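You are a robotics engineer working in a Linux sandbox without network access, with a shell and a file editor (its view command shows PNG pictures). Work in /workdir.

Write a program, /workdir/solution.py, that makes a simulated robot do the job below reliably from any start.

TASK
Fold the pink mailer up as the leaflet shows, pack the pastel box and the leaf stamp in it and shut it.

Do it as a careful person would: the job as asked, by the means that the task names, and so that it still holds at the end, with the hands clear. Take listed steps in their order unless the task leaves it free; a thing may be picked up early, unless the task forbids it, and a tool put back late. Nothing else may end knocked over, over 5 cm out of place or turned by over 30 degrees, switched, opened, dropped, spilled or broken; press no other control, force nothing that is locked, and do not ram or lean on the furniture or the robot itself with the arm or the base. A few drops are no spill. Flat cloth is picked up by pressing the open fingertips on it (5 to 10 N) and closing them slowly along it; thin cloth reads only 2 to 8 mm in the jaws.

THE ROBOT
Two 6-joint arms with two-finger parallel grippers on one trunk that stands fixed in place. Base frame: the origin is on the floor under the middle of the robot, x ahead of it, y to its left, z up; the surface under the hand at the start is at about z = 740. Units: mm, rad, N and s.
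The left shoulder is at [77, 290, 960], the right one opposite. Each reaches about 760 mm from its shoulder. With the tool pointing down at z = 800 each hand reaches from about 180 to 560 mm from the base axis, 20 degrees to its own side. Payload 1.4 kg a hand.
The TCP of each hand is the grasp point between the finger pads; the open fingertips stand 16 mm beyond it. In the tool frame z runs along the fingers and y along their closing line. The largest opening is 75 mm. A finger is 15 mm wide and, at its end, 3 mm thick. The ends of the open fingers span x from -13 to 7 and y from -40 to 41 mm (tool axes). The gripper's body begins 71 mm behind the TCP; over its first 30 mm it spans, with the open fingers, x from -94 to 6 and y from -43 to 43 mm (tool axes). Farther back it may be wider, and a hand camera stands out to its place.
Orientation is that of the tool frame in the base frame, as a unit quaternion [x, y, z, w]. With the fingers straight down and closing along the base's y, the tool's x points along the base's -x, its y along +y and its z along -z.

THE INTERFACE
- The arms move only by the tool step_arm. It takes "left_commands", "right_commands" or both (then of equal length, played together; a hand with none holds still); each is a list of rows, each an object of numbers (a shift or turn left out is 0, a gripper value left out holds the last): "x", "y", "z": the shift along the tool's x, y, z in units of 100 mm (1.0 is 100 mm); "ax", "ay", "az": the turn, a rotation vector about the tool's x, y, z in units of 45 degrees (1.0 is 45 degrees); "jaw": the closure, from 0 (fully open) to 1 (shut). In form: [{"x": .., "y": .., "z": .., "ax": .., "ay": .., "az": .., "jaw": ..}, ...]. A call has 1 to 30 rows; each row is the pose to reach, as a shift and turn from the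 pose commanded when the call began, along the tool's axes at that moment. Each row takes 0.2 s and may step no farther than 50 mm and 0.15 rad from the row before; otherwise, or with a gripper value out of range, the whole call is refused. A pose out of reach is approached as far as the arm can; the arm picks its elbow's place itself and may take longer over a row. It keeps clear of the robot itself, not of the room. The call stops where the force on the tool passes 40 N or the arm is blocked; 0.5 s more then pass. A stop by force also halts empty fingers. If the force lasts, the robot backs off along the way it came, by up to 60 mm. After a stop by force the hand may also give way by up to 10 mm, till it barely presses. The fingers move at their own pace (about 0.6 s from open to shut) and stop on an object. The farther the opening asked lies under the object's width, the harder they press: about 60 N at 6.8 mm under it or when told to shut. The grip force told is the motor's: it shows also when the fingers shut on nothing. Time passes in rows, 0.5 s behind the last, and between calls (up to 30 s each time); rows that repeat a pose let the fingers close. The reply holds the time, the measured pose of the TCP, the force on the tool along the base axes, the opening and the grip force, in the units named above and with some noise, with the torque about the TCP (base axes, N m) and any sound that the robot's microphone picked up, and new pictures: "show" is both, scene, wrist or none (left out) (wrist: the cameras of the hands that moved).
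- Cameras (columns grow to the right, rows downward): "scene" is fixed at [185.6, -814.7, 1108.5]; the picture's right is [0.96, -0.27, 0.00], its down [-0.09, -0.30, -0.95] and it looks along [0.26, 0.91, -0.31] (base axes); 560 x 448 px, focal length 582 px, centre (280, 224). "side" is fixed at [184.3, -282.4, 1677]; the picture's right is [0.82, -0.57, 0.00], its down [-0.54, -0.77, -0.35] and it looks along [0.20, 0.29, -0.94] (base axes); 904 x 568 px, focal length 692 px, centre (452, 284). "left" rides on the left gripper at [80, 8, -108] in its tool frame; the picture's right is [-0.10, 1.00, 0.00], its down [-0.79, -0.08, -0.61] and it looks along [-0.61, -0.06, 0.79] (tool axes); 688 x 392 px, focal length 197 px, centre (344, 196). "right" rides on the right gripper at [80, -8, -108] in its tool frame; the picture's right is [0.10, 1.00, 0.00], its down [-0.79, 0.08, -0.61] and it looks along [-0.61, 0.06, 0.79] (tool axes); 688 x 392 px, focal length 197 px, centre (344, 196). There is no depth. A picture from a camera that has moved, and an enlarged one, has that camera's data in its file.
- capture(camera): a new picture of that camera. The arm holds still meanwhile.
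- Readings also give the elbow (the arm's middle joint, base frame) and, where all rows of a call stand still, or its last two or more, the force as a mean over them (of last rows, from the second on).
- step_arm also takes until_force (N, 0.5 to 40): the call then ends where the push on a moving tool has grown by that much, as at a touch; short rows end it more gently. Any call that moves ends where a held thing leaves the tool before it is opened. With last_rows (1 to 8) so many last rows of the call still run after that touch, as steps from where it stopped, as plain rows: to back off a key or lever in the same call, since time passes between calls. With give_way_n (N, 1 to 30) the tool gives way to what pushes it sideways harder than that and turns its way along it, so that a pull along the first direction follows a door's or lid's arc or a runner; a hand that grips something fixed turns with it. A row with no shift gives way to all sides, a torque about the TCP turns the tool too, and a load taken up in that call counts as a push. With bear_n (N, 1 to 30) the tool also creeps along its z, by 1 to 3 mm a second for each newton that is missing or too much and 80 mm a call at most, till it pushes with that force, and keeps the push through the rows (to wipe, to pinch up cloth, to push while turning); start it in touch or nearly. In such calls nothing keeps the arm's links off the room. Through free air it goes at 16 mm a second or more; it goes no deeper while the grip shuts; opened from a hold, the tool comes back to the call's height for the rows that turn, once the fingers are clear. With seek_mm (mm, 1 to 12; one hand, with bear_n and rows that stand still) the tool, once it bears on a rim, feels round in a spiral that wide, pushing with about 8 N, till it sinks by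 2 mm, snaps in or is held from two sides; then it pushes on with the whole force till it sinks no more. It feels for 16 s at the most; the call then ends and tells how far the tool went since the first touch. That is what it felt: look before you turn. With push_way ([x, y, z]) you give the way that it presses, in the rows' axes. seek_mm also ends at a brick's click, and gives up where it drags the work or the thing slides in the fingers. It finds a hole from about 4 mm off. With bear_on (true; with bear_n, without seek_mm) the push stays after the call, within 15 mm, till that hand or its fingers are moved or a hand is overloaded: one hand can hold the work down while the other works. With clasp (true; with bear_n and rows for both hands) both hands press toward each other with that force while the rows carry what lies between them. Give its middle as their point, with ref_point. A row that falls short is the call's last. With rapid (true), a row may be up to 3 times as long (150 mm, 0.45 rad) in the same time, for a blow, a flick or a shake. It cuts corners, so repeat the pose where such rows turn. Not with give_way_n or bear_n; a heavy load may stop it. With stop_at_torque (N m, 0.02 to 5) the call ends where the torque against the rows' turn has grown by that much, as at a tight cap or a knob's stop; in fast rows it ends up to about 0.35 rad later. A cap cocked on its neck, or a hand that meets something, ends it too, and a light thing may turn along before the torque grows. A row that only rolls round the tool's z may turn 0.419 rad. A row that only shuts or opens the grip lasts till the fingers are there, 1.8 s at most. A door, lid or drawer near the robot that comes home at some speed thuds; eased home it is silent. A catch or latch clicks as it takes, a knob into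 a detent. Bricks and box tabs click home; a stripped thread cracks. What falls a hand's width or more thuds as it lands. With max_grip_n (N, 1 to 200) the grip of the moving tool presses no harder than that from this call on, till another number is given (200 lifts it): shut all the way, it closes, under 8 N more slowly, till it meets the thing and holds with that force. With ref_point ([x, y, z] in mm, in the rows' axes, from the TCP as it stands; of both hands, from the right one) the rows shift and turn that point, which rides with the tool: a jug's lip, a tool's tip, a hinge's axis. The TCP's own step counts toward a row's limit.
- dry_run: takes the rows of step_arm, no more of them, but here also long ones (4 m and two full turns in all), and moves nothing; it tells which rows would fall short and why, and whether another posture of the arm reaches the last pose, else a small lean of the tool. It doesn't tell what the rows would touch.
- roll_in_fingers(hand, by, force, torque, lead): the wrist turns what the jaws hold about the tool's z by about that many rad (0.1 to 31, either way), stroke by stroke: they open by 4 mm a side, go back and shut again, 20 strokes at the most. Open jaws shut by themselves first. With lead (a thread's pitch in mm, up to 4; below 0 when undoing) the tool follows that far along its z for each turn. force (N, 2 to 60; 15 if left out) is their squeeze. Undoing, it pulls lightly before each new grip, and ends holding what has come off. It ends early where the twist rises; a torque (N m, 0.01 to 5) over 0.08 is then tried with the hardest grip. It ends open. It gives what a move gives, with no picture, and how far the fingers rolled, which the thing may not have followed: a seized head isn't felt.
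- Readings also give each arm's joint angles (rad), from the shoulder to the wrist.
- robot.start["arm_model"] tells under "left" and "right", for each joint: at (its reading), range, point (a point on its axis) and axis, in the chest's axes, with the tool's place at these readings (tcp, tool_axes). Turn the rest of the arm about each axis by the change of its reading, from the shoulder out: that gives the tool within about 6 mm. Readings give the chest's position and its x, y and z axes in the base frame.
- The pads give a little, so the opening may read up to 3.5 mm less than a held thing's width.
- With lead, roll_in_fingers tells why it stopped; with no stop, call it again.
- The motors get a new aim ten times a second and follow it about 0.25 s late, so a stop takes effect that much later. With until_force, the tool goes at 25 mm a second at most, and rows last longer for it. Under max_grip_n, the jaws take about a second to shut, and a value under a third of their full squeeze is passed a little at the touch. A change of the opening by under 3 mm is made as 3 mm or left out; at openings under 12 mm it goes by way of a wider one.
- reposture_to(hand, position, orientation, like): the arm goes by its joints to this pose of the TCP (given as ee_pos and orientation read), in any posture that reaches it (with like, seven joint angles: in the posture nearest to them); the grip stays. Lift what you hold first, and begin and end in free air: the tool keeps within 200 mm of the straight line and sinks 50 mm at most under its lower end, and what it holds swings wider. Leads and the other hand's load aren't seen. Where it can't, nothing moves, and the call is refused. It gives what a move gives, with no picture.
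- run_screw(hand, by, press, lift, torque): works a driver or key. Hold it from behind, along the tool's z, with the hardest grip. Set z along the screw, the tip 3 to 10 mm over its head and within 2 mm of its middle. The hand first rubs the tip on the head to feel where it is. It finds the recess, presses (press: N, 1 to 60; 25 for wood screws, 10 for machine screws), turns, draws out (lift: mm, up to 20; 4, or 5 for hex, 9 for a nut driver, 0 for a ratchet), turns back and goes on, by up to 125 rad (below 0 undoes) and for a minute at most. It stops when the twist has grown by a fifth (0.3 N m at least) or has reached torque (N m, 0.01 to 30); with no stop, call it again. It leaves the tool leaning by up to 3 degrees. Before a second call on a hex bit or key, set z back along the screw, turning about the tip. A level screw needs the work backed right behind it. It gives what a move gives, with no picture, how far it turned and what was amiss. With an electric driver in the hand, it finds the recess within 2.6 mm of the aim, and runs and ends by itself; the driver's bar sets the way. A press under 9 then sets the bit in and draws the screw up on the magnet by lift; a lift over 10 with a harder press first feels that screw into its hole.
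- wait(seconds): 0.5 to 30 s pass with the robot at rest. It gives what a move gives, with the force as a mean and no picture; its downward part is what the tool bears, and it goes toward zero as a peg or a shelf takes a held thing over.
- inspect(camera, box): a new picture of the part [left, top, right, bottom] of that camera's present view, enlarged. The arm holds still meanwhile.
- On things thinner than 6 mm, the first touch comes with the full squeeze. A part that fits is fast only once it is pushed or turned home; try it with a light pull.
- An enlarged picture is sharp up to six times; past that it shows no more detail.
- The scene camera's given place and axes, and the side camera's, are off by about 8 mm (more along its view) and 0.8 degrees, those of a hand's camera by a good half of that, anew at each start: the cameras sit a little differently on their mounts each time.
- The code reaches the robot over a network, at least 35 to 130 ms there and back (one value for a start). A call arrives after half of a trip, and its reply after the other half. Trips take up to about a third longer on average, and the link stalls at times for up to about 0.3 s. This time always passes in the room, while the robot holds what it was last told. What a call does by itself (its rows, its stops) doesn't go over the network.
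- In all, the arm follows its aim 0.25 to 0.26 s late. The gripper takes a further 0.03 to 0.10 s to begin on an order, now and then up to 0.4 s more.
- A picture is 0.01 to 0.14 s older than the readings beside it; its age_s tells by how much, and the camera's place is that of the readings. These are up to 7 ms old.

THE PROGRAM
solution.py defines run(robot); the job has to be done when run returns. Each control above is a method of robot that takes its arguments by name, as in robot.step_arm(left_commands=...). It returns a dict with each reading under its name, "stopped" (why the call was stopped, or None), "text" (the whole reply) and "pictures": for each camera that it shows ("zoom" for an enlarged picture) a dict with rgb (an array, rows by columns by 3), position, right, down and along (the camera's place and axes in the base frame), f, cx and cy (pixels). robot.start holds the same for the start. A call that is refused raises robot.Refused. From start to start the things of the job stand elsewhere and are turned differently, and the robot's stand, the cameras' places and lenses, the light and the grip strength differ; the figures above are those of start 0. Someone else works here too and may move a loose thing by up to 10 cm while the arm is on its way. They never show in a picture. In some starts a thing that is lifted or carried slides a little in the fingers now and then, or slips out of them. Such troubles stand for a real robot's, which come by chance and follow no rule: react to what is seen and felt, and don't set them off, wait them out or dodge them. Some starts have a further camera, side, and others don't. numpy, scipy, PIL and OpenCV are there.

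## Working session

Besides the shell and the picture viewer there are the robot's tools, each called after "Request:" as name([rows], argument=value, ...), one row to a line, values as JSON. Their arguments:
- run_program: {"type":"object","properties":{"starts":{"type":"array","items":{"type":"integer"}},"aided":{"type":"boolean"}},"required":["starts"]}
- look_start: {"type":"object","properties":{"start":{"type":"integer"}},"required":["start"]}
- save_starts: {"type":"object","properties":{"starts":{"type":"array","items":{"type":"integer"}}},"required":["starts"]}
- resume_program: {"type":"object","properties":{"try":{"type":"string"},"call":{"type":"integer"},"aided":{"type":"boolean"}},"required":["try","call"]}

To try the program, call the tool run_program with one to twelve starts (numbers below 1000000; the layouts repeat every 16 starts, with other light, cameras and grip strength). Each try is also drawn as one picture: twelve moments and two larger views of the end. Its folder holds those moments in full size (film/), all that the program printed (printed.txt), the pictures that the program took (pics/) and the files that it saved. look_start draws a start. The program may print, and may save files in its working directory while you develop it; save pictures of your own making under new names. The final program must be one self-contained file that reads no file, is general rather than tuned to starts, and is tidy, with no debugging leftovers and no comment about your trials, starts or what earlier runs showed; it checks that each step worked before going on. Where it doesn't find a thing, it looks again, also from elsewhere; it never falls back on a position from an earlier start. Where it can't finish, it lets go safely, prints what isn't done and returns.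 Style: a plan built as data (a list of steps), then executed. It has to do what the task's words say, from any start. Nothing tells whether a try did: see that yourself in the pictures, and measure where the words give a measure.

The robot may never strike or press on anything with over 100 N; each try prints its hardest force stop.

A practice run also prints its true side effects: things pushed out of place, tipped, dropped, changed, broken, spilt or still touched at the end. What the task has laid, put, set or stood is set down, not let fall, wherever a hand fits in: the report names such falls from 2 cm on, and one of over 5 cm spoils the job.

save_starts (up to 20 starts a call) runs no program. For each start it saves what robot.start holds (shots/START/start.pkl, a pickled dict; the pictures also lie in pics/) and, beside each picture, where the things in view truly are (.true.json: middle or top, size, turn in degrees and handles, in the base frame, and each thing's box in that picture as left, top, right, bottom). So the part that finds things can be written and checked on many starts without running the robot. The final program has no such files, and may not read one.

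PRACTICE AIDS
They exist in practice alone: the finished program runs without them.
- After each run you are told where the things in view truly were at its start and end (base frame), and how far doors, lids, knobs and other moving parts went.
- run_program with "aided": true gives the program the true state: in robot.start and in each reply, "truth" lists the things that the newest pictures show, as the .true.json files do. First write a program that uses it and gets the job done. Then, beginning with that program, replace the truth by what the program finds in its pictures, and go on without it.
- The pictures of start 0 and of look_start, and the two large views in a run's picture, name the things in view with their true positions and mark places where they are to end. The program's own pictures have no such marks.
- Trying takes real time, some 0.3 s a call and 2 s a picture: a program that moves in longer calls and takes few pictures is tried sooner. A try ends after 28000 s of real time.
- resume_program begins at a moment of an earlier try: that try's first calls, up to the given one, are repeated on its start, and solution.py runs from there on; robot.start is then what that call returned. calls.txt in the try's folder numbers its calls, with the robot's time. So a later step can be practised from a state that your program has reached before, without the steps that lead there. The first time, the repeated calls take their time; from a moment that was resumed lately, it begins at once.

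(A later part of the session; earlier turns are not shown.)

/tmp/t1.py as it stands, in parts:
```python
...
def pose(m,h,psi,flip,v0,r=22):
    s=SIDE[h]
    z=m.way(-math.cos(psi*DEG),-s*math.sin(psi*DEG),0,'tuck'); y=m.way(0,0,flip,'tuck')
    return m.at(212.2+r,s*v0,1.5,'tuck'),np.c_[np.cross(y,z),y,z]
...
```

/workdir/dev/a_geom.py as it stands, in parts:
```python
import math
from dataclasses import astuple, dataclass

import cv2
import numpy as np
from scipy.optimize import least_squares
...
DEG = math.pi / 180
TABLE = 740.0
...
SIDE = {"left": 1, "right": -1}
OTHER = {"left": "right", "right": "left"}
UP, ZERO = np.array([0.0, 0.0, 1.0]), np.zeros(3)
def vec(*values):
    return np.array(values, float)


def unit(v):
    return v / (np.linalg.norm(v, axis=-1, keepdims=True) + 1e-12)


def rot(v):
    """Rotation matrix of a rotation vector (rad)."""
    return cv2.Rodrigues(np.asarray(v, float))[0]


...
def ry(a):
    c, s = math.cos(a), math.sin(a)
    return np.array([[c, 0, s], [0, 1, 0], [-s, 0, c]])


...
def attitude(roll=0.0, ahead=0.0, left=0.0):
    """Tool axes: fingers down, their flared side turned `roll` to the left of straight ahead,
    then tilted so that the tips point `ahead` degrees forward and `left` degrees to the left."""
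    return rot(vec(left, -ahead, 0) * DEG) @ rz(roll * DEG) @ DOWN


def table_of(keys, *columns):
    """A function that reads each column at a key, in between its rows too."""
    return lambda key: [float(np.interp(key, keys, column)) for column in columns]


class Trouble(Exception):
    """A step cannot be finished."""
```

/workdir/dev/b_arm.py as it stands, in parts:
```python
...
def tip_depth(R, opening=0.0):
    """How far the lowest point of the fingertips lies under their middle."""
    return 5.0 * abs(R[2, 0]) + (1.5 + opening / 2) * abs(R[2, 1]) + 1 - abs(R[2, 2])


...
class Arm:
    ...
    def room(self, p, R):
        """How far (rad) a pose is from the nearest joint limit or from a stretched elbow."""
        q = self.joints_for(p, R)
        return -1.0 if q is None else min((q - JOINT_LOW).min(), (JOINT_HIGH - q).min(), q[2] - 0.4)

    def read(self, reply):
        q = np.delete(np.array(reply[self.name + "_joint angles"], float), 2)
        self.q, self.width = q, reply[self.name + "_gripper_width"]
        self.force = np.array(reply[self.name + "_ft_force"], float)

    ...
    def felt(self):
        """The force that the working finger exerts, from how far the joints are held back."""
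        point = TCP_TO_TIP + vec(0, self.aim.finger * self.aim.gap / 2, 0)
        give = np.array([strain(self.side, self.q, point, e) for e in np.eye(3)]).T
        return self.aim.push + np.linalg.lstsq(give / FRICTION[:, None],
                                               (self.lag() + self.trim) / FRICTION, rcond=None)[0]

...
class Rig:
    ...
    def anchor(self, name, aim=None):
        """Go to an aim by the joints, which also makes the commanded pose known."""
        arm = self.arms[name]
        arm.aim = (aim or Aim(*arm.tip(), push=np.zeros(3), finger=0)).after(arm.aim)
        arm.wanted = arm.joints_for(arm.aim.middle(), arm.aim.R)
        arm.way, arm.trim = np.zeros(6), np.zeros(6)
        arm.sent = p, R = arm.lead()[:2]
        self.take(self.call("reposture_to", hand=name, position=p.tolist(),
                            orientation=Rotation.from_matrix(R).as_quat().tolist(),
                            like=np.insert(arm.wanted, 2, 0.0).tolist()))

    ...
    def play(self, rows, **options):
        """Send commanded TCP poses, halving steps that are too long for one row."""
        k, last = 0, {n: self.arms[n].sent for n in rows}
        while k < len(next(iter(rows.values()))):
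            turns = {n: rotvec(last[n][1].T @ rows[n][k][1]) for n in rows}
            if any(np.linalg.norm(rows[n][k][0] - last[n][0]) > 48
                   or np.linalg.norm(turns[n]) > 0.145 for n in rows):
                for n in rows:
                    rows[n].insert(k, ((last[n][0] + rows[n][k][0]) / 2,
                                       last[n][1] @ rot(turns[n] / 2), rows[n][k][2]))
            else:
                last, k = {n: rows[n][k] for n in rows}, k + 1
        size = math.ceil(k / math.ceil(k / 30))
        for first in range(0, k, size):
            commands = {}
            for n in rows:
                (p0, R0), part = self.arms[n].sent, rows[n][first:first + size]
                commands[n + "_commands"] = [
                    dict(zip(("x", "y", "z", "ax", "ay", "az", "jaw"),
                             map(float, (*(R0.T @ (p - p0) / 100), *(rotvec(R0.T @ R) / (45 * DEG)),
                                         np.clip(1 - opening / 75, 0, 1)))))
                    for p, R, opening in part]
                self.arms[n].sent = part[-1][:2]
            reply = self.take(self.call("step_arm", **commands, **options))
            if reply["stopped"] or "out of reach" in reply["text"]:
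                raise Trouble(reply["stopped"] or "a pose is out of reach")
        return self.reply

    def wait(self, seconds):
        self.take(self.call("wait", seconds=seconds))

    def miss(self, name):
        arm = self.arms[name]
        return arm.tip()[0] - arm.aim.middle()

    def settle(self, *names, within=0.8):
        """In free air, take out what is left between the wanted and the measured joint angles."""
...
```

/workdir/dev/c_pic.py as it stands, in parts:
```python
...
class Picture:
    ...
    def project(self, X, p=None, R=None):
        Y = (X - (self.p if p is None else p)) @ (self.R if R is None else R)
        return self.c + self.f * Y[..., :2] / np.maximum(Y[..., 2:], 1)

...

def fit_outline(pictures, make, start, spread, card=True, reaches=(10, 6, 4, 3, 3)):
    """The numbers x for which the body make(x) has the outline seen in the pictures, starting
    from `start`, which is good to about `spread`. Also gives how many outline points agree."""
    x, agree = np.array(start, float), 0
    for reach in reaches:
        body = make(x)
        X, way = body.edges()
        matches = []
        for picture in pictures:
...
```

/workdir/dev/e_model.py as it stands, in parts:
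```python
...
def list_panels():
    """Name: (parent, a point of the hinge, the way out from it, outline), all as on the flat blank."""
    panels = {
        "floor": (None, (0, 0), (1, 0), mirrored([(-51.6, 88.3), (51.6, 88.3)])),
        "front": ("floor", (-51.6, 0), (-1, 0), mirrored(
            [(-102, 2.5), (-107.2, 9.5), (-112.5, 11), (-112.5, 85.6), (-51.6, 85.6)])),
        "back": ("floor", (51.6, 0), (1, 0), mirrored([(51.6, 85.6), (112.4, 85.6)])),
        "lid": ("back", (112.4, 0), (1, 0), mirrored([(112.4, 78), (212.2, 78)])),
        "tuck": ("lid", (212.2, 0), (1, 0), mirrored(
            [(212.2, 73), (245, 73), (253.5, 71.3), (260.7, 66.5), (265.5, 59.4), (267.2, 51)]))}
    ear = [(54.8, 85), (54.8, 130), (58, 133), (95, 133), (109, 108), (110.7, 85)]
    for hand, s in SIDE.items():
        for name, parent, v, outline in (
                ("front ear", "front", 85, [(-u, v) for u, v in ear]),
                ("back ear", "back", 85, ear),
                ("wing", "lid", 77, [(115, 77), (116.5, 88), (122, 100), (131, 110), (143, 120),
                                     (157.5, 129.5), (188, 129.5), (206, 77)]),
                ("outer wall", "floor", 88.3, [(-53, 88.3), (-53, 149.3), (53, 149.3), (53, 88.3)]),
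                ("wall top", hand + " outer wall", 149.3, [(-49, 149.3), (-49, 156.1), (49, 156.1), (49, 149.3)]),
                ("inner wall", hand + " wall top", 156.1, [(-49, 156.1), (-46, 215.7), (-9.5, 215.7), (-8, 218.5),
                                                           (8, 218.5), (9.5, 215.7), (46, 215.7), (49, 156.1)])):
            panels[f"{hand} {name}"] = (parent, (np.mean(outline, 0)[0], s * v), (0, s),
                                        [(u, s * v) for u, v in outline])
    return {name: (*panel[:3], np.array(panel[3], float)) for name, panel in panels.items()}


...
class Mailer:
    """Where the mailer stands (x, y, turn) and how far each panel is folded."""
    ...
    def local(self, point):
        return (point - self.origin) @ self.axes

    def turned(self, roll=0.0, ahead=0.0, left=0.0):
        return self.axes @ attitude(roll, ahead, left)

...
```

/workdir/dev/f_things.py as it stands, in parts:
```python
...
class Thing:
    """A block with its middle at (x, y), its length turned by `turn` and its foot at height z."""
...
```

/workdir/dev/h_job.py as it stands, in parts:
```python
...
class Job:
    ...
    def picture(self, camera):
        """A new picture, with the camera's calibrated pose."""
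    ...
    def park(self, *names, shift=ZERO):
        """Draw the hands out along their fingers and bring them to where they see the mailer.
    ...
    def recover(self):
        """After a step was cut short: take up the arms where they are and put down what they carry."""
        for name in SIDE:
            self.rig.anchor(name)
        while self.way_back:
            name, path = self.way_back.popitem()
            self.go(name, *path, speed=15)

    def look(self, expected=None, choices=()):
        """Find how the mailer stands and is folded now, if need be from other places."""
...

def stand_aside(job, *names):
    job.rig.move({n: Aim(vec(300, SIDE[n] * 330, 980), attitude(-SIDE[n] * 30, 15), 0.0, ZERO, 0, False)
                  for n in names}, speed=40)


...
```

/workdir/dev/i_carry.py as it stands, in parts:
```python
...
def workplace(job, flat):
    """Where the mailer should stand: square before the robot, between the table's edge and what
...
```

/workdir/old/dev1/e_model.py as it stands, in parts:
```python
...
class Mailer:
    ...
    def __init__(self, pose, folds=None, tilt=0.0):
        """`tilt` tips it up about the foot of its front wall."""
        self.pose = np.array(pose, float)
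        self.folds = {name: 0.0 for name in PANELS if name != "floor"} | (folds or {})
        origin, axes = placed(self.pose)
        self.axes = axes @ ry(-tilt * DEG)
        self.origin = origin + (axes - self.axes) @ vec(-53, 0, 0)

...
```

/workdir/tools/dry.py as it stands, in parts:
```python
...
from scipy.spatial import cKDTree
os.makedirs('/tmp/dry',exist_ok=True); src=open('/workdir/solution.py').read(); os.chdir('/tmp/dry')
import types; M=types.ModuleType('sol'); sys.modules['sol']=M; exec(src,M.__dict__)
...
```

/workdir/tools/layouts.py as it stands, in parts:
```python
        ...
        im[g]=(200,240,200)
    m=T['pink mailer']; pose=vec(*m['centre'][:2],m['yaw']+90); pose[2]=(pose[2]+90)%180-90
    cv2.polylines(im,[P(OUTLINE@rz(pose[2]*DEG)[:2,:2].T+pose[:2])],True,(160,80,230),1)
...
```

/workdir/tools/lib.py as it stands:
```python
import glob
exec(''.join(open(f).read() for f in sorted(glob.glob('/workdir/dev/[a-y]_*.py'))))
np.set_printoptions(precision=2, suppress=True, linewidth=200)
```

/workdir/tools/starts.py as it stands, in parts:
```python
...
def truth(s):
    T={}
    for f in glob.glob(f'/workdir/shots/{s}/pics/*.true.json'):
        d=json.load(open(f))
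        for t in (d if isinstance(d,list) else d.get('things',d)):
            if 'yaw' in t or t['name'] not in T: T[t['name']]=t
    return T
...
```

```bash
cd /workdir && cat > dev/j_fold.py <<'EOF'
# ----------------------------------------------------------------------------------------------
# Holding and moving the mailer
# ----------------------------------------------------------------------------------------------
FRONT, BACK, TUCK = -51.6, 51.6, 212.2      # the creases, along u on the flat blank
INNER, STRIP_END, RIM_HEIGHT = 156.1, 215.7, 66.5


def hold_strip(job, name):
    """Press the mailer down by its flat side strip."""
    b, s = job.box, SIDE[name]
    job.go(name, Aim(b.at(-5, s * 160, 80), b.turned(s * 90, 0, -s * 22), 68), Aim(b.at(-5, s * 141, 20)),
           Aim(b.at(-5, s * 141, 6)), Aim(push=-22 * UP), speed=25)


def hold_floor(job, name):
    """Press the mailer down from inside."""
    b, s = job.box, SIDE[name]
    job.go(name, Aim(b.at(-25, s * 190, 120), b.turned(-s * 90, 15, -s * 27), 24), Aim(b.at(-20, s * 48, 100)),
           Aim(b.at(-5, s * 33, 20)), Aim(b.at(-3, s * 33, 8)), Aim(push=-16 * UP), speed=25)


def hold_rim(job, name):
    """Press the mailer down by the top of a finished side wall."""
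    b, s = job.box, SIDE[name]
    top = b.at(12, s * 85.5, RIM_HEIGHT)
    job.go(name, Aim(top + b.way(0, s * 50, 35), b.turned(0, 8, -s * 45), 0), Aim(top + 7 * UP),
           Aim(top, push=-4 * UP), Aim(push=-18 * UP), speed=20)


def grip_front(job, name, beside=44, height=42, tilt=42, push=0):
    """Take the front wall by its faces; the outer finger stands it up if it leans outwards."""
    b, s = job.box, SIDE[name]
    R, p = b.turned(-s * 90, 0, -s * tilt), b.at(FRONT, s * beside, height)
    lean = max(61 * math.cos(b.folds["front"] * DEG), 0)
    wide = p - b.way(lean / 2, 0, 0)
    over = wide - R[:, 2] * (80 - height) / -R[2, 2]
    job.go(name, Aim(over + b.way(-10, s * 60, 25), R, 26 + lean), Aim(over), Aim(wide), speed=25)
    job.go(name, Aim(p, gap=26), Aim(gap=CARD, shut=True), Aim(), Aim(), Aim(push=-push * UP),
           speed=8, hold=2, max_grip_n=40)
    if not 1 < job.arms[name].width < 7:
        raise Trouble("the front wall is not in the fingers")
    return job.arms[name].aim


def stands_at(job, flat):
    off = np.abs(job.box.pose - workplace(job, flat))
    return (off < ((7, 25, 6) if flat else (20, 35, 9))).all()


def slide_blank(job):
    """Slide the flat blank to its workplace under a fingertip of each hand."""
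    start, goal = job.box.pose, workplace(job, flat=True)
    boxes = [Mailer(start + t * (goal - start)) for t in np.linspace(0, 1, 6)]
    tracks = {}
    for name, s in SIDE.items():
        R = attitude(-s * 80, 0, -s * 20)

        def ease(spot):
            points = [b.at(spot[0], s * spot[1], CARD) for b in boxes]
            return min(min(job.arms[name].room(p, R), 0.2, (p[0] - 205) / 200) for p in points) - 2e-4 * abs(spot[0])
        u, v = max([(0, 119), (30, 119), (-30, 119), (0, 185), (82, 108), (-82, 108), (160, 100)], key=ease)
        tracks[name] = [b.at(u, s * v, CARD + tip_depth(R)) for b in boxes]
        job.go(name, Aim(tracks[name][0] + 90 * UP, R, 0), Aim(tracks[name][0] + 8 * UP))
    job.rig.move({n: [Aim(track[0]), Aim(push=-5 * UP)] for n, track in tracks.items()}, speed=5)
    job.rig.move({n: [Aim(p, push=2 * unit(p - q) - 5 * UP) for q, p in zip(track, track[1:])]
                  for n, track in tracks.items()}, speed=8, hold=2)
    job.rig.move({n: [Aim(push=ZERO), Aim(track[-1] + 30 * UP)] for n, track in tracks.items()}, speed=10)
    job.box = boxes[-1]


def drag_mailer(job):
    """Draw the mailer to its workplace by the front wall."""
    b = job.box
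    held = grip_front(job, "left", height=42 if b.folds["left front ear"] > 30 else 25)
    goal = workplace(job, flat=b.folds["back"] < 30)
    goal[0] = min(goal[0], workplace(job, flat=False)[0])
    boxes = [Mailer(b.pose + t * (goal - b.pose), b.folds) for t in (0.33, 0.67, 1)]
    job.go("left", *[Aim(m.at(*b.local(held.p)), m.axes @ b.axes.T @ held.R) for m in boxes], speed=10, hold=2)
    job.box = boxes[-1]


# ----------------------------------------------------------------------------------------------
# Folding. Card springs back, so each crease is folded well beyond its angle and held there.
# ----------------------------------------------------------------------------------------------
def pushing(box, panel, u, v, under, R, force):
    """Shut fingertips `under` mm off a panel's outer face, pushing it the way it folds."""
    return Aim(box.at(u, v, -under, panel), R, 0.0, box.way(0, 0, force, panel), 0)


def swung(aim, point, axis, angle, share=1.0):
    """An aim swung round an axis through a point; the tool turns by a share of that angle."""
    return Aim(point + rot(axis * angle * DEG) @ (aim.p - point), rot(axis * share * angle * DEG) @ aim.R)


def raise_front(job):
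    """One finger pins the floor behind the crease, the other takes the wall's edge, and the hand
    leans over. Each round leaves the wall higher, till the jaws close on its faces."""
    b, arm = job.box, job.arms["left"]
    pin = b.at(FRONT + 8, 40, CARD)

    def leaning(angle):
        return b.turned(-90, -angle, -5)
    job.go("left", Aim(pin + 90 * UP, leaning(0), 75, finger=1), Aim(pin + 6 * UP))
    for _ in range(5):
        job.rig.settle("left")
        job.go("left", Aim(pin, leaning(-3)), Aim(push=-11 * UP), speed=5)
        job.go("left", Aim(gap=69, shut=True), hold=6, max_grip_n=7)
        job.go("left", Aim(push=-17 * UP), Aim(pin, leaning(20), arm.width), speed=5, max_grip_n=11)
        upright = arm.width < 12
        job.go("left", Aim(pin, leaning(35 if upright else 42), arm.width), speed=5, max_grip_n=40 if upright else 11)
        job.rig.wait(4)
        job.go("left", Aim(gap=75, shut=False), Aim(push=ZERO), Aim(pin + b.way(2, 0, 5), leaning(0)),
               speed=8, max_grip_n=200)
        if upright:
            break


def raise_back(job):
    """Pin the back wall down and swing the floor up by the front wall, which creases the back one."""
    b, axis = job.box, job.box.way(0, 1, 0)
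    held = grip_front(job, "left", beside=50, height=8, tilt=35)
    job.go("right", Aim(b.at(85, -70, 70), b.turned(90, -5, 36), 0), Aim(b.at(76, -50, 11), b.turned(90, -17, 36)),
           Aim(b.at(74, -50, 6), push=-16 * UP), speed=25)

    def lifted(*angles):
        return [swung(held, b.at(BACK, 0, CARD / 2), axis, a, 0.12) for a in angles]
    job.go("left", *lifted(15, 30, 45, 60, 75, 90, 105), speed=10)
    job.rig.wait(7)
    job.go("left", *lifted(90, 75, 62), speed=10)
    job.go("right", Aim(push=ZERO), Aim(b.at(100, -110, 70), b.turned(70, 0, 45)),
           Aim(b.at(90, -220, 120), b.turned(0, 8, 55)))
    job.go("left", *lifted(45, 30, 15, 0), Aim(push=-8 * UP), speed=10)
    job.go("left", *[swung(held, b.at(FRONT, 0, CARD / 2), axis, a) for a in (20, 35, 44)], speed=6, hold=12)
    job.go("left", swung(held, b.at(FRONT, 0, CARD / 2), axis, -20), speed=8)


def set_back(job):
    """Reach under the lid, and push the back wall over as far as its ears let it go."""
    b = job.box
    table = table_of((45, 70, 85, 100, 112, 122, 145), (155, 155, 150, 115, 70, 46, 44), (22, 12, 7, 6, 6, 5, 3),
                     (8, 0, -5, -5, 0, 0, 0), (66, 62, 58, 52, 46, 42, 30), (0.5, 1, 1.2, 1.6, 2.5, 4, 4))

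    def at(angle, share=1.0, out=0):
        along, under, ahead, tilt, force = table(angle)
        return pushing(b.folded({"back": angle}), "back", BACK + along, -45 - out, under,
                       b.turned(0, ahead, tilt), force * share)

    def low(angle, force, out=0):
        return pushing(b.folded({"back": angle}), "back", BACK + 46, -45 - out, 6, b.turned(0, -5, 45), force)
    first = min(b.folds["back"], 45)
    hold_strip(job, "left")
    job.go("right", at(first, 0, 150), at(first, 0), speed=20)
    job.go("right", *[at(angle) for angle in (58, 70, 85, 100, 112, 122, 132)], speed=10)
    job.go("right", Aim(at(145).p, at(145).R, push=b.way(-4, 0, -13)), speed=4)
    job.rig.wait(9)
    job.go("right", at(135), at(122, 0.6), low(100, 1), low(85, 0), low(68, 0), low(68, 0, 130), speed=14)


def set_front(job):
    """Push the front wall over as far as its ears let it go."""
    b = job.box
    table = table_of((40, 90, 120, 145), (6, 3, 3, 3), (12, 10, 16, 20), (0, 3, 4, 4))

    def at(angle, share=1.0):
        under, ahead, force = table(angle)
        return pushing(b.folded({"front": angle}), "front", FRONT - 44, -50, under,
                       b.turned(90, ahead, 18), force * share)
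    first = at(min(b.folds["front"] - 15, 40), 0)
    hold_strip(job, "left")
    job.go("right", Aim(first.p + b.way(-10, -30, 80), first.R), first, speed=25)
    job.go("right", *[at(angle) for angle in (60, 75, 90, 110, 130)], speed=8)
    job.go("right", Aim(at(145).p, at(145).R, push=b.way(6, 0, -17)), speed=4)
    job.rig.wait(9)
    job.go("right", at(135), at(120, 0.6), at(100, 0.2), at(85, 0), at(65, 0), speed=14)


def fold_ears(job, name):
    """Sweep the two ears of one side round, nearly flat against their walls."""
    b, s = job.box, SIDE[name]
    angles = (-25, 15, 55, 90, 125, 155)
    tables = {"back": table_of(angles, (0, 0, 15, 45, 65, 78), (-15, -12, 12, 20, 20, 25), (42, 42, 46, 40, 32, 24)),
              "front": table_of(angles, (60, 60, 60, 60, 70, 78), (28, 26, 18, 10, 0, -8), (15, 20, 30, 33, 28, 22))}
    hold_strip(job, OTHER[name])
    for wall, u in (("back", BACK + 13), ("front", FRONT - 13)):
        ear = f"{name} {wall} ear"

        def at(angle, force=1.3):
            roll, ahead, tilt = tables[wall](angle)
            return pushing(b.folded({ear: angle}), ear, u, s * 123, 5, b.turned(s * roll, ahead, -s * tilt), force)
        if b.folds[ear] < 75:
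            first, last = at(min(b.folds[ear], 0) - 20, 0), at(75, 0)
            job.go(name, Aim(first.p + b.way(0, s * 60, 70), first.R, 0), Aim(first.p + b.way(0, s * 35, 5)), first)
            job.go(name, *[at(angle) for angle in (-10, 15, 35, 55, 75, 90, 110, 125, 140, 155)], speed=8, hold=12)
            job.go(name, at(125, 0), at(100, 0), last, Aim(last.p + b.way(0, s * 70, 60)), speed=14)


def square_walls(job):
    """Push the front and back walls upright again, so that the ears lie low enough to be covered."""
    b = job.box

    def front(angle, force):
        return pushing(b.folded({"front": angle}), "front", FRONT - 45, 65, 4, b.turned(70, 8, -25), force)

    def back(angle, force, out=0):
        return pushing(b.folded({"back": angle}), "back", BACK + 50, 55 + out, 6, b.turned(0, -5, -45), force)
    hold_strip(job, "right")
    job.go("left", Aim(back(60, 0, 120).p + 40 * UP, back(60, 0).R), back(60, 0, 70), back(60, 0), speed=20)
    job.go("left", back(78, 1), back(94, 4), speed=6, hold=10)
    job.go("left", back(80, 0), back(62, 0), back(62, 0, 80), Aim(b.at(0, 190, 100)), speed=20)
    first = front(50, 0)
    job.go("left", Aim(first.p + b.way(0, 90, 50), first.R), Aim(first.p + b.way(0, 40, 0)), first, speed=20)
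    job.go("left", front(75, 1), front(94, 4), speed=6, hold=10)
    job.go("left", front(80, 0), first, Aim(first.p + b.way(0, 110, 50)), speed=20)


def lift_strip(job, name):
    """Raise a flat side strip by the friction of one pad on its edge, so that it stays off the table."""
    b, s, wall = job.box, SIDE[name], name + " inner wall"
    R = b.turned(0, 6, -s * 12)

    def edge(angle, out=0, force=4):
        m = b.folded({name + " outer wall": angle, name + " wall top": 0, wall: 0})
        return Aim(m.at(-24, s * (STRIP_END + out), 1, wall), push=m.way(0, -s * force, min(angle / 5, 1), wall))
    p = edge(0, 10).p
    job.go(name, Aim(p + 80 * UP, R, 60, finger=s), Aim(p + 10 * UP))
    job.go(name, Aim(p - UP, push=-4 * UP), speed=5)
    job.go(name, Aim(edge(0).p - UP, push=edge(0).push - 3 * UP), speed=3, hold=2)
    job.go(name, *[edge(angle) for angle in (5, 15, 28, 42)], speed=5, hold=12)
    job.go(name, edge(25, 0, 1), edge(15, 20, 0), speed=10)


def roll_strip(job, name):
    """One hand stands the outer wall up and bends the strip inwards; then the other hand rolls the
    inner wall down."""
    b, s, far, wall = job.box, SIDE[name], OTHER[name], name + " inner wall"
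    top_of = table_of((0, 30, 60, 90, 120, 160, 180), (0, 15, 42, 65, 78, 79, 75))

    def at(outer, rolled, along, tilt, force=1.0, under=2.5, u=-16):
        top, = top_of(rolled)
        m = b.folded({name + " outer wall": outer, name + " wall top": top, wall: rolled - top})
        return pushing(m, wall, u, s * (INNER + along), under, b.turned(0, 20 if tilt > 0 else 24, -s * tilt), force)
    first = at(0, 0, 85, 52, 0, -8)
    job.go(name, Aim(first.p + 20 * UP, first.R, 0, ZERO, 0), first, at(0, 0, 48, 52, 0, -8), speed=10)
    job.go(name, at(25, 10, 45, 52), at(50, 15, 42, 50), at(75, 15, 36, 45), at(89, 25, 30, 45, 1.5),
           at(89, 58, 25, 42, 2.5), at(90, 88, 22, 40, 4), speed=8)
    first = at(90, 88, 50, -36, 0, 3, -14)
    job.go(far, Aim(push=ZERO), Aim(b.at(-18, -s * 42, 60)), Aim(b.at(-22, -s * 40, 100), first.R, 0),
           Aim(first.p + 15 * UP))
    job.go(far, first, at(90, 105, 49, -36, 2, u=-14), speed=5)
    top = b.at(-14, s * 82, RIM_HEIGHT)
    job.go(name, Aim(job.arms[name].aim.p + 8 * UP, push=ZERO), Aim(top + 8 * UP, b.turned(0, 20, -s * 48)),
           Aim(top, push=-6 * UP), speed=5)
    job.go(far, *[at(90, rolled, 48, -36, 2.4, u=-8) for rolled in (125, 145, 160)], speed=6)


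def seat_wall(job, name):
    """The far hand stands one finger on the floor and opens, which pushes the inner wall home,
    while the near hand presses the wall's top so that the tab drops into its slot."""
    b, s, far = job.box, SIDE[name], OTHER[name]
    top, foot = b.at(-32, s * 76, RIM_HEIGHT), b.at(-6, s * 50, 5.5)
    job.go(far, Aim(foot + 4 * UP, gap=14, push=b.way(0, s, -1), finger=-s), Aim(foot, push=b.way(0, s, -6)),
           Aim(push=-20 * UP), speed=4, hold=1)
    job.go(name, Aim(job.arms[name].aim.p + 8 * UP, push=ZERO), Aim(top + 7 * UP, b.turned(0, 11, -s * 58)), speed=8)
    job.go(far, *[Aim(foot, gap=gap) for gap in (18, 23, 28, 33, 38, 42)], speed=3, hold=2)
    job.go(name, Aim(top, push=-4 * UP), Aim(push=-26 * UP), speed=3, hold=1)
    job.go(far, Aim(gap=job.arms[far].width - 8), speed=3, hold=5, max_grip_n=3)
    job.go(far, Aim(foot, gap=12), Aim(push=ZERO), Aim(gap=0, finger=0), Aim(b.at(-14, 0, 50)),
           Aim(b.at(-18, -s * 40, 100)), speed=15, max_grip_n=200)
    job.go(name, Aim(push=ZERO), Aim(top + b.way(0, s * 20, 25)), speed=10)


def press_wall(job, name):
    """Press the top of a side wall down till its tab clicks."""
    b, s = job.box, SIDE[name]
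    top = b.at(-12, s * 82, RIM_HEIGHT)
    job.go(name, Aim(top + b.way(0, s * 30, 40), b.turned(0, 22, -s * 25), 0, ZERO, 0), Aim(top + 7 * UP), speed=20)
    job.go(name, Aim(top, push=-4 * UP), Aim(push=-26 * UP), speed=3, hold=3)
    job.go(name, Aim(push=ZERO), Aim(top + b.way(0, s * 20, 25)), speed=10)


def fold_side(job, name):
    clicks, outer = job.rig.clicks, job.box.folds[name + " outer wall"]
    try:
        if outer < 78:
            hold_floor(job, OTHER[name])
            if outer < 11:
                lift_strip(job, name)
            roll_strip(job, name)
            seat_wall(job, name)
        else:
            press_wall(job, name)
    finally:
        if job.rig.clicks > clicks:
            job.reached.add(name + " tab")


def fold_wing(job, name):
    """Sweep a wing round, nearly flat against the lid, which gives way a little meanwhile."""
    b, s, wing = job.box, SIDE[name], name + " wing"
    table = table_of((-25, 15, 55, 90, 125, 170), (0, 6, 8, 4, -1, -4), (117, 117, 118, 117, 116, 115),
                     (8, 6, 4, 4, 4, 4), (28, 28, 28, 30, 40, 58), (18, 20, 22, 25, 34, 42), (66, 63, 60, 56, 48, 36))

    def at(angle, force=2.3):
        give, v, under, roll, ahead, tilt = table(angle)
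        m = b.folded({wing: angle, "lid": b.folds["lid"] + give * min(force, 1)})
        return pushing(m, wing, 152, s * v, under, b.turned(s * roll, ahead, -s * tilt), force)
    grip_front(job, OTHER[name], push=8)
    first, last = at(-25, 0), at(75, 0)
    job.go(name, Aim(first.p + b.way(0, s * 70, 30), first.R, 0), first)
    job.go(name, *[at(angle) for angle in (-5, 15, 35, 55, 75, 90, 110, 125, 140, 155, 168)], speed=8, hold=14)
    job.go(name, at(140, 0), at(120, 0), at(100, 0), last, Aim(last.p + b.way(0, s * 70, 30)), speed=14)


def fold_tuck(job):
    """Take the tuck flap by its faces and curl it over, swinging the lid back to make room."""
    b, slant = job.box, 40 * DEG

    def at(lid, tuck, along=24):
        m = b.folded({"lid": lid, "tuck": tuck})
        z, y = m.way(-math.cos(slant), math.sin(slant), 0, "tuck"), m.way(0, 0, 1, "tuck")
        return Aim(m.at(TUCK + along, -10, CARD / 2, "tuck"), np.c_[np.cross(y, z), y, z])
    grip_front(job, "left", push=8)
    now = b.folds["lid"], b.folds["tuck"]
    job.go("right", Aim(b.at(20, -170, 240), at(*now).R, 44), at(*now, 75), at(*now))
    job.go("right", Aim(gap=CARD, shut=True), hold=4, max_grip_n=40)
    if not 1 < job.arms["right"].width < 7:
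        raise Trouble("the tuck flap is not in the fingers")
    curl = [(-13, 17), (-25, 35), (-35, 52), (-45, 70), (-53, 87), (-60, 105), (-63, 122), (-65, 140)]
    job.go("right", *[at(lid, tuck) for lid, tuck in curl if tuck > now[1]], speed=10)
    job.rig.wait(4)
    job.go("right", at(-58, 118), at(-45, 95), at(-30, 80), at(-15, 75), speed=12)
    job.go("right", Aim(gap=36, shut=False), Aim(), at(-15, 75, 85), Aim(b.at(-40, -160, 200), b.turned(-20, 15, 30)),
           speed=25, max_grip_n=200)


def shut_lid(job):
    """One finger brings the lid down; the other bends the tuck flap in behind the front wall."""
    b, v = job.box, 35

    def axes(angle):
        return b.axes @ ry(-angle * DEG) @ attitude(90, 0, 12)

    def behind(lid, angle, back, force=1.6, gap=75):
        m, under = b.folded({"lid": lid}), 0.5 + max(0, back * math.sin((angle - lid) * DEG))
        return Aim(m.at(TUCK - back, v, -under, "lid"), axes(angle), gap, m.way(0, 0, force, "lid"), -1)

    def pinch(lid, tuck, back, down):
        m = b.folded({"lid": lid, "tuck": tuck})
        p = m.at(TUCK - back, v, -0.5, "lid")
        span = (p - m.at(TUCK + down, v, -0.5, "tuck")) @ b.axes
        push = m.way(0, 0, 2.3, "lid") + m.way(0, 0, np.clip((tuck - b.folds["tuck"]) / 3, 0, 4), "tuck")
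        return Aim(p, axes(math.degrees(math.atan2(span[2], span[0]))), np.linalg.norm(span), push, -1)
    hold_rim(job, "left")
    first = behind(b.folds["lid"] - 5, 8, 22, 0)
    job.go("right", Aim(b.at(20, -120, 230), first.R, 75, finger=-1), Aim(first.p + 70 * UP), first, speed=25)
    job.go("right", *[behind(lid, 8, 22) for lid in np.linspace(b.folds["lid"], 15, 4)[1:]], speed=8)
    job.go("right", behind(30, 4, 20), behind(47, -2, 18), pinch(47, b.folds["tuck"] - 4, 20, 34), speed=6, hold=2)
    job.go("right", pinch(47, 95, 22, 31), pinch(47, 110, 23, 30), pinch(47, 122, 24, 30), speed=4, hold=1)
    job.go("right", pinch(58, 118, 24, 30), pinch(66, 112, 24, 29), pinch(72, 107, 24, 28), speed=4, hold=1)
    job.go("right", behind(73, 25, 24, 3, 50), behind(82, 15, 24, 4, 55), behind(90, 8, 24, 6, 55), speed=4, hold=3)
    job.go("right", Aim(push=ZERO), Aim(b.at(-26, v, 110)), Aim(b.at(-40, -150, 130)), speed=20)


EOF
cat > dev/k_plan.py <<'EOF'
# ----------------------------------------------------------------------------------------------
# The plan
# ----------------------------------------------------------------------------------------------
@dataclass
class Step:
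    what: str
    do: object              # does it, given the job
    done: object            # tells whether it is done, given the job
    expected: dict = None   # the folds that it should leave
    choices: tuple = ()     # the folds that it may leave instead
    tries: int = 3


def between(hinge, low, high, step=10):
    return [{hinge: angle} for angle in range(low, high + 1, step)]


def folded(least, *hinges):
    return lambda job: all(job.box.folds[hinge] >= least for hinge in hinges)


def reached(what):
    return lambda job: what in job.reached


def ears_step(name):
    ears = [f"{name} {wall} ear" for wall in ("front", "back")]
    return Step(f"fold the {name} ears in", partial(fold_ears, name=name), folded(75, *ears), dict.fromkeys(ears, 87),
                (*[between(ear, -30, 105, 15) for ear in ears], between("front", 70, 90), between("back", 70, 90)))


def side_step(name):
    hinges = [f"{name} {part}" for part in ("outer wall", "wall top", "inner wall")]
    states = [dict(zip(hinges, angles)) for angles in (
        (0, 0, 0), (7, 0, 0), (14, 1, 1), (25, 5, 5), (45, 5, 5), (45, 20, 10), (45, 40, 10), (45, 40, 35),
        (45, 45, 60), (60, 45, 60), (90, 78, 102), (90, 91, 89))]
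    return Step(f"roll the {name} side wall over its ears", partial(fold_side, name=name),
                lambda job: name + " tab" in job.reached and job.box.folds[hinges[0]] > 78, states[-1],
                (states, between("front", 70, 90), between("back", 70, 90)), tries=5)


def wing_step(name):
    return Step(f"fold the {name} wing", partial(fold_wing, name=name), folded(85, name + " wing"),
                {name + " wing": 95}, (between(name + " wing", -15, 105, 15), between("lid", -20, 20)))


ROOM = Step("make room", make_room, has_room)
DRAG = Step("draw the mailer to its workplace", drag_mailer, partial(stands_at, flat=False),
            choices=(between("front", 40, 90),))
PLAN = [
    Step("calibrate on the flat mailer", calibrate, reached("calibrated")),
    ROOM,
    Step("square the flat mailer up", slide_blank, partial(stands_at, flat=True), tries=4),
    Step("raise the front wall", raise_front, folded(55, "front"), {"front": 65}, (between("front", 0, 90),)),
    Step("raise the back wall", raise_back, folded(33, "back"), {"back": 43},
         (between("back", 0, 60), between("front", 10, 90))),
    DRAG,
    Step("set the back wall upright", set_back, folded(78, "back"), {"back": 88},
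         (between("back", 30, 100), between("lid", -10, 30),
          *[between(f"{name} back ear", -30, 0) for name in SIDE])),
    Step("set the front wall upright", set_front, folded(78, "front"), {"front": 86},
         (between("front", 30, 100), between("back", 70, 100), *[between(f"{name} front ear", -20, 0) for name in SIDE])),
    ears_step("right"),
    ears_step("left"),
    Step("square the front and back walls", square_walls, folded(84.5, "front", "back"), {"front": 88, "back": 88},
         (between("front", 70, 90), between("back", 70, 90)), tries=2),
    ROOM,
    side_step("left"),
    side_step("right"),
    *[Step(f"pack the {what}", partial(pack, what=what), reached(what), tries=4) for what in SIZES],
    wing_step("left"),
    wing_step("right"),
    Step("fold the tuck flap", fold_tuck, folded(60, "tuck"), {"tuck": 74, "lid": -24},
         (between("lid", -40, 10), between("tuck", 0, 90, 15))),
    Step("shut the lid", shut_lid, folded(85, "lid"), {"lid": 91, "tuck": 88},
         (between("lid", -30, 90), between("tuck", 60, 105, 15))),
]


def carry_out(job, step):
    """Do a step, look at the result, and try again while it isn't done."""
    for _ in range(step.tries):
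        if step.done(job):
            return
        try:
            step.do(job)
        except Trouble as trouble:
            print(f"{step.what}: {trouble}")
            job.recover()
        if "calibrated" in job.reached:
            job.look(step.expected, step.choices)
    if not step.done(job):
        raise Trouble(f"could not {step.what}")


def run(robot):
    job = Job(robot)
    for k, step in enumerate(PLAN):
        try:
            carry_out(job, step)
        except Trouble as trouble:
            print(f"Stopped, as {trouble}. Not done: " + "; ".join(later.what for later in PLAN[k:]) + ".")
            with suppress(Trouble):
                job.recover()
                job.park()
            return
    print("The mailer is folded, packed and shut.")
EOF
python3 - <<'EOF'
p='/workdir/dev/a_geom.py'; s=open(p).read()
s=s.replace('''import math
from dataclasses import astuple, dataclass
''','''import math
from contextlib import suppress
from dataclasses import astuple, dataclass
from functools import partial
''')
open(p,'w').write(s)
EOF
cat > dev/z_dev.py <<'EOF'


# ======== development harness ========
import pickle, time, os, sys, traceback, base64, zlib, io
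from PIL import Image
np.set_printoptions(precision=1, suppress=True, linewidth=220)
LOG = open("log.txt", "w")
class D: n=0; truth={}; seen={}; job=None; k=0; off=None; last=None; things={}; pics=[]
def log(*w): print(f'[{D.n}]', *[round(x, 2) if isinstance(x, float) else x for x in w], file=LOG, flush=True)
def ints(x): return ','.join(f'{v:.0f}' for v in x).replace('-0','0')
def short(n): return {'front':'F','back':'B','lid':'L','tuck':'T'}.get(n) or n[0]+{'front ear':'fe','back ear':'be','outer wall':'o','wall top':'t','inner wall':'i','wing':'w'}[n.split(' ',1)[1]]
def absorb(r):
    for t in r.get('truth') or []:
        n=t['name']
        if 'now' in t and n.startswith('pink mailer '): D.truth[n[12:].replace('lid wing','wing').replace(' flap','').replace('front wall','front').replace('back wall','back')]=t['now']
        elif n=='pink mailer': D.truth['M']=vec(*t['centre'][:2],(t['yaw']+180)%180-90,t['tilt'])
        elif n in SIZES: D.truth[n]=vec(*t['centre'],t['yaw']%180,t.get('tilt',0))
def changes():
    out=[]
    for k,v in D.truth.items():
        if isinstance(v,np.ndarray):
            if np.abs(v-D.seen.get(k,0)).max()>1.5: out.insert(0,k[0].upper()+ints(v)); D.seen[k]=v
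        elif abs(v-D.seen.get(k,0))>1.5: out.append(f'{short(k)}={v:.0f}'); D.seen[k]=v
    return ' '.join(out)
_call=Rig.call
def call(self, control, **a):
    D.n+=1
    try: r=_call(self,control,**a)
    except Trouble as e: log('REFUSED',e); raise
    absorb(r)
    odd=[l for l in r.get('text','').split('\n') if not l.startswith(('t:','left_','right_','chest','truth')) and 'joints allow' not in l]
    if odd and control in ('step_arm','reposture_to','wait'): log('TEXT',' / '.join(odd)[:400])
    return r
Rig.call=call
_move=Rig.move
def move(self,paths,*a,**k):
    f=sys._getframe(1)
    if f.f_code.co_name=='go': f=f.f_back
    try: return _move(self,paths,*a,**k)
    finally:
        b=D.job.box or Mailer((0,0,0)); w=[]
        for n in paths:
            a=self.arms[n]; p,R=a.tip(); w+=['|',n[0].upper(),ints(b.local(p+R[:,1]*a.aim.finger*a.width/2)),'m',ints(self.miss(n)@b.axes),'f',ints(a.felt()@b.axes)]+([f'w{a.width:.1f}'] if a.width>0.5 else [])
        c=changes()
        if c or f.f_code.co_name not in ('park','survey','stand_aside'): log(' ',f.f_code.co_name,f.f_lineno-f.f_code.co_firstlineno,c,*w)
Rig.move=move
def plain(p):
    b=io.BytesIO(); Image.fromarray(p.rgb).save(b,'PNG')
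    return dict(png=b.getvalue(),position=p.p,right=p.R[:,0],down=p.R[:,1],along=p.R[:,2],f=p.f,cx=p.c[0]+.5,cy=p.c[1]+.5,camera=p.camera,cast=D.job.casts[p.camera])
_fit=fit_mailer
def fit_mailer(pictures,box,choices,reach):
    t=time.time(); r=_fit(pictures,box,choices,reach); T=D.truth
    pickle.dump(dict(pics=[plain(p) for p in pictures],box=(box.pose,box.folds),choices=choices,reach=reach,truth=dict(T),got=r and (r.pose,r.folds)),open(f'look_{D.n:03d}.pkl','wb'))
    if r is None: log('LOOK failed',reach); return r
    if 'M' in T: log('LOOK',ints(r.pose),'err',np.round(r.pose-T['M'][:3],1),*[f'{short(k)}={T[k]:.0f}{v-T[k]:+.0f}' for k,v in r.folds.items() if k in T and (abs(v-T[k])>3 or any(k in c[0] for c in choices))],f'{time.time()-t:.0f}s')
    else: log('LOOK',ints(r.pose),*[f'{short(k)}={v:.0f}' for k,v in r.folds.items() if any(k in c[0] for c in choices)])
    return r
_find=find_thing
def find_thing(name,pictures,z=TABLE,near=None,reach=0.0):
    r=_find(name,pictures,z,near,reach); T=D.truth.get(name)
    pickle.dump(dict(pics=[plain(p) for p in pictures],name=name,z=z,near=near,reach=reach,truth=T,got=r and r.pose),open(f'find_{D.n:03d}{name[0]}.pkl','wb'))
    log('FIND',name,r and ints(r.pose),*(['err',np.round(r.pose[:2]-T[:2],1),round((r.pose[2]-T[3]+90)%180-90,1)] if r and T is not None else []))
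    return r
_arms=fit_arms
def fit_arms(arms,pose,views,rays,touches):
    r=_arms(arms,pose,views,rays,touches); log('CAL',r[0],'rays',len(rays),'views',len(views),'misfit',np.percentile(r[1],[50,85,100])); return r
def save(job,tag):
    d=dict(job.__dict__); d['rig']={k:v for k,v in job.rig.__dict__.items() if k not in ('robot','reply','arms')}
    d['arms']={n:dict(a.__dict__,aim=astuple(a.aim)) for n,a in job.arms.items()}
    d['box']=job.box and (job.box.pose,job.box.folds); d['things']={n:t and (t.pose,t.z) for n,t in job.things.items()}
    pickle.dump((d,D.n,D.k,D.truth),open(f'st_{D.n:03d}_{tag}.pkl','wb'))
def load(robot,blob):
    d,D.n,D.k,D.truth=pickle.loads(zlib.decompress(base64.b64decode(blob)))
    job=Job.__new__(Job); job.__dict__.update(d); job.rig=Rig.__new__(Rig); job.rig.__dict__.update(d['rig']); job.rig.robot=robot
    job.arms=job.rig.arms={n:Arm(n) for n in SIDE}
    for n,a in d['arms'].items(): job.arms[n].__dict__.update(a,aim=Aim(*a['aim']))
    job.box=d['box'] and Mailer(*d['box']); job.things={n:t and Thing(n,*t) for n,t in d['things'].items()}
    return job
def wrapped(step):
    def do(job):
        save(job,f'k{D.k}'); log('STEP',D.k,step.what)
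        try: step.do(job)
        except Trouble as e: log('TROUBLE',e); raise
    return Step(**(step.__dict__|{'do':do}))
def snap(job,tag,camera='scene',half=170,at=(0,0,50)):
    if camera=='scene' and job.scene:
        P=job.picture('scene'); c=job.box.at(*at); x,y=P.project(c); q=half*P.f/np.linalg.norm(c-P.p); H,W=P.light.shape
        im=job.rig.call('inspect',camera='scene',box=[int(max(0,x-q)),int(max(0,y-q*H/W)),int(min(W,x+q)),int(min(H,y+q*H/W))])['pictures']['zoom']['rgb']
    else: im=job.picture(camera).rgb
    Image.fromarray(im).save(f's{D.n:03d}_{tag}.jpg',quality=92)
def run(robot):
    job=D.job=load(robot,RESUME) if RESUME else Job(robot)
    absorb(robot.start); changes(); t0=time.time()
    try:
        for D.k in range(D.k,min(STOP+1,len(PLAN))): carry_out(job,wrapped(PLAN[D.k]))
        D.k+=1; save(job,f'k{D.k}'); log('END ok',f'{time.time()-t0:.0f}s')
    except Trouble as e:
        log('END FAILED',D.k,e)
        with suppress(Trouble): job.recover(); job.park()
    except Exception: log('END CRASH',traceback.format_exc()[-900:])
    log('FINAL',*[f'{short(k)}={v:.0f}' if not isinstance(v,np.ndarray) else k[0].upper()+ints(v) for k,v in D.truth.items()])
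EOF
cat > build.py <<'EOF'
#!/usr/bin/env python3
"""build.py final | build.py STOP [state.pkl|-] [extra.py]"""
import sys,glob,base64,zlib
src=''.join(open(f).read() for f in sorted(glob.glob('/workdir/dev/[a-y]_*.py')))
if sys.argv[1]!='final':
    blob=repr(base64.b64encode(zlib.compress(open(sys.argv[2],'rb').read())).decode()) if len(sys.argv)>2 and sys.argv[2]!='-' else 'None'
    src+=open('/workdir/dev/z_dev.py').read()+f'\nSTOP={sys.argv[1]}\nRESUME={blob}\n'+(open(sys.argv[3]).read() if len(sys.argv)>3 else '')
open('/workdir/solution.py','w').write(src)
compile(src,'s','exec')
EOF
./build.py 2 && python3 -c "
import sys; sys.path.append('tools')
from lib import *
for k,s in enumerate(PLAN): print(k,s.what)"
```

```text
0 calibrate on the flat mailer
1 make room
2 square the flat mailer up
3 raise the front wall
4 raise the back wall
5 draw the mailer to its workplace
6 set the back wall upright
7 set the front wall upright
8 fold the right ears in
9 fold the left ears in
10 square the front and back walls
11 make room
12 roll the left side wall over its ears
13 roll the right side wall over its ears
14 pack the pastel box
15 pack the leaf stamp
16 fold the left wing
17 fold the right wing
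18 fold the tuck flap
19 shut the lid
```

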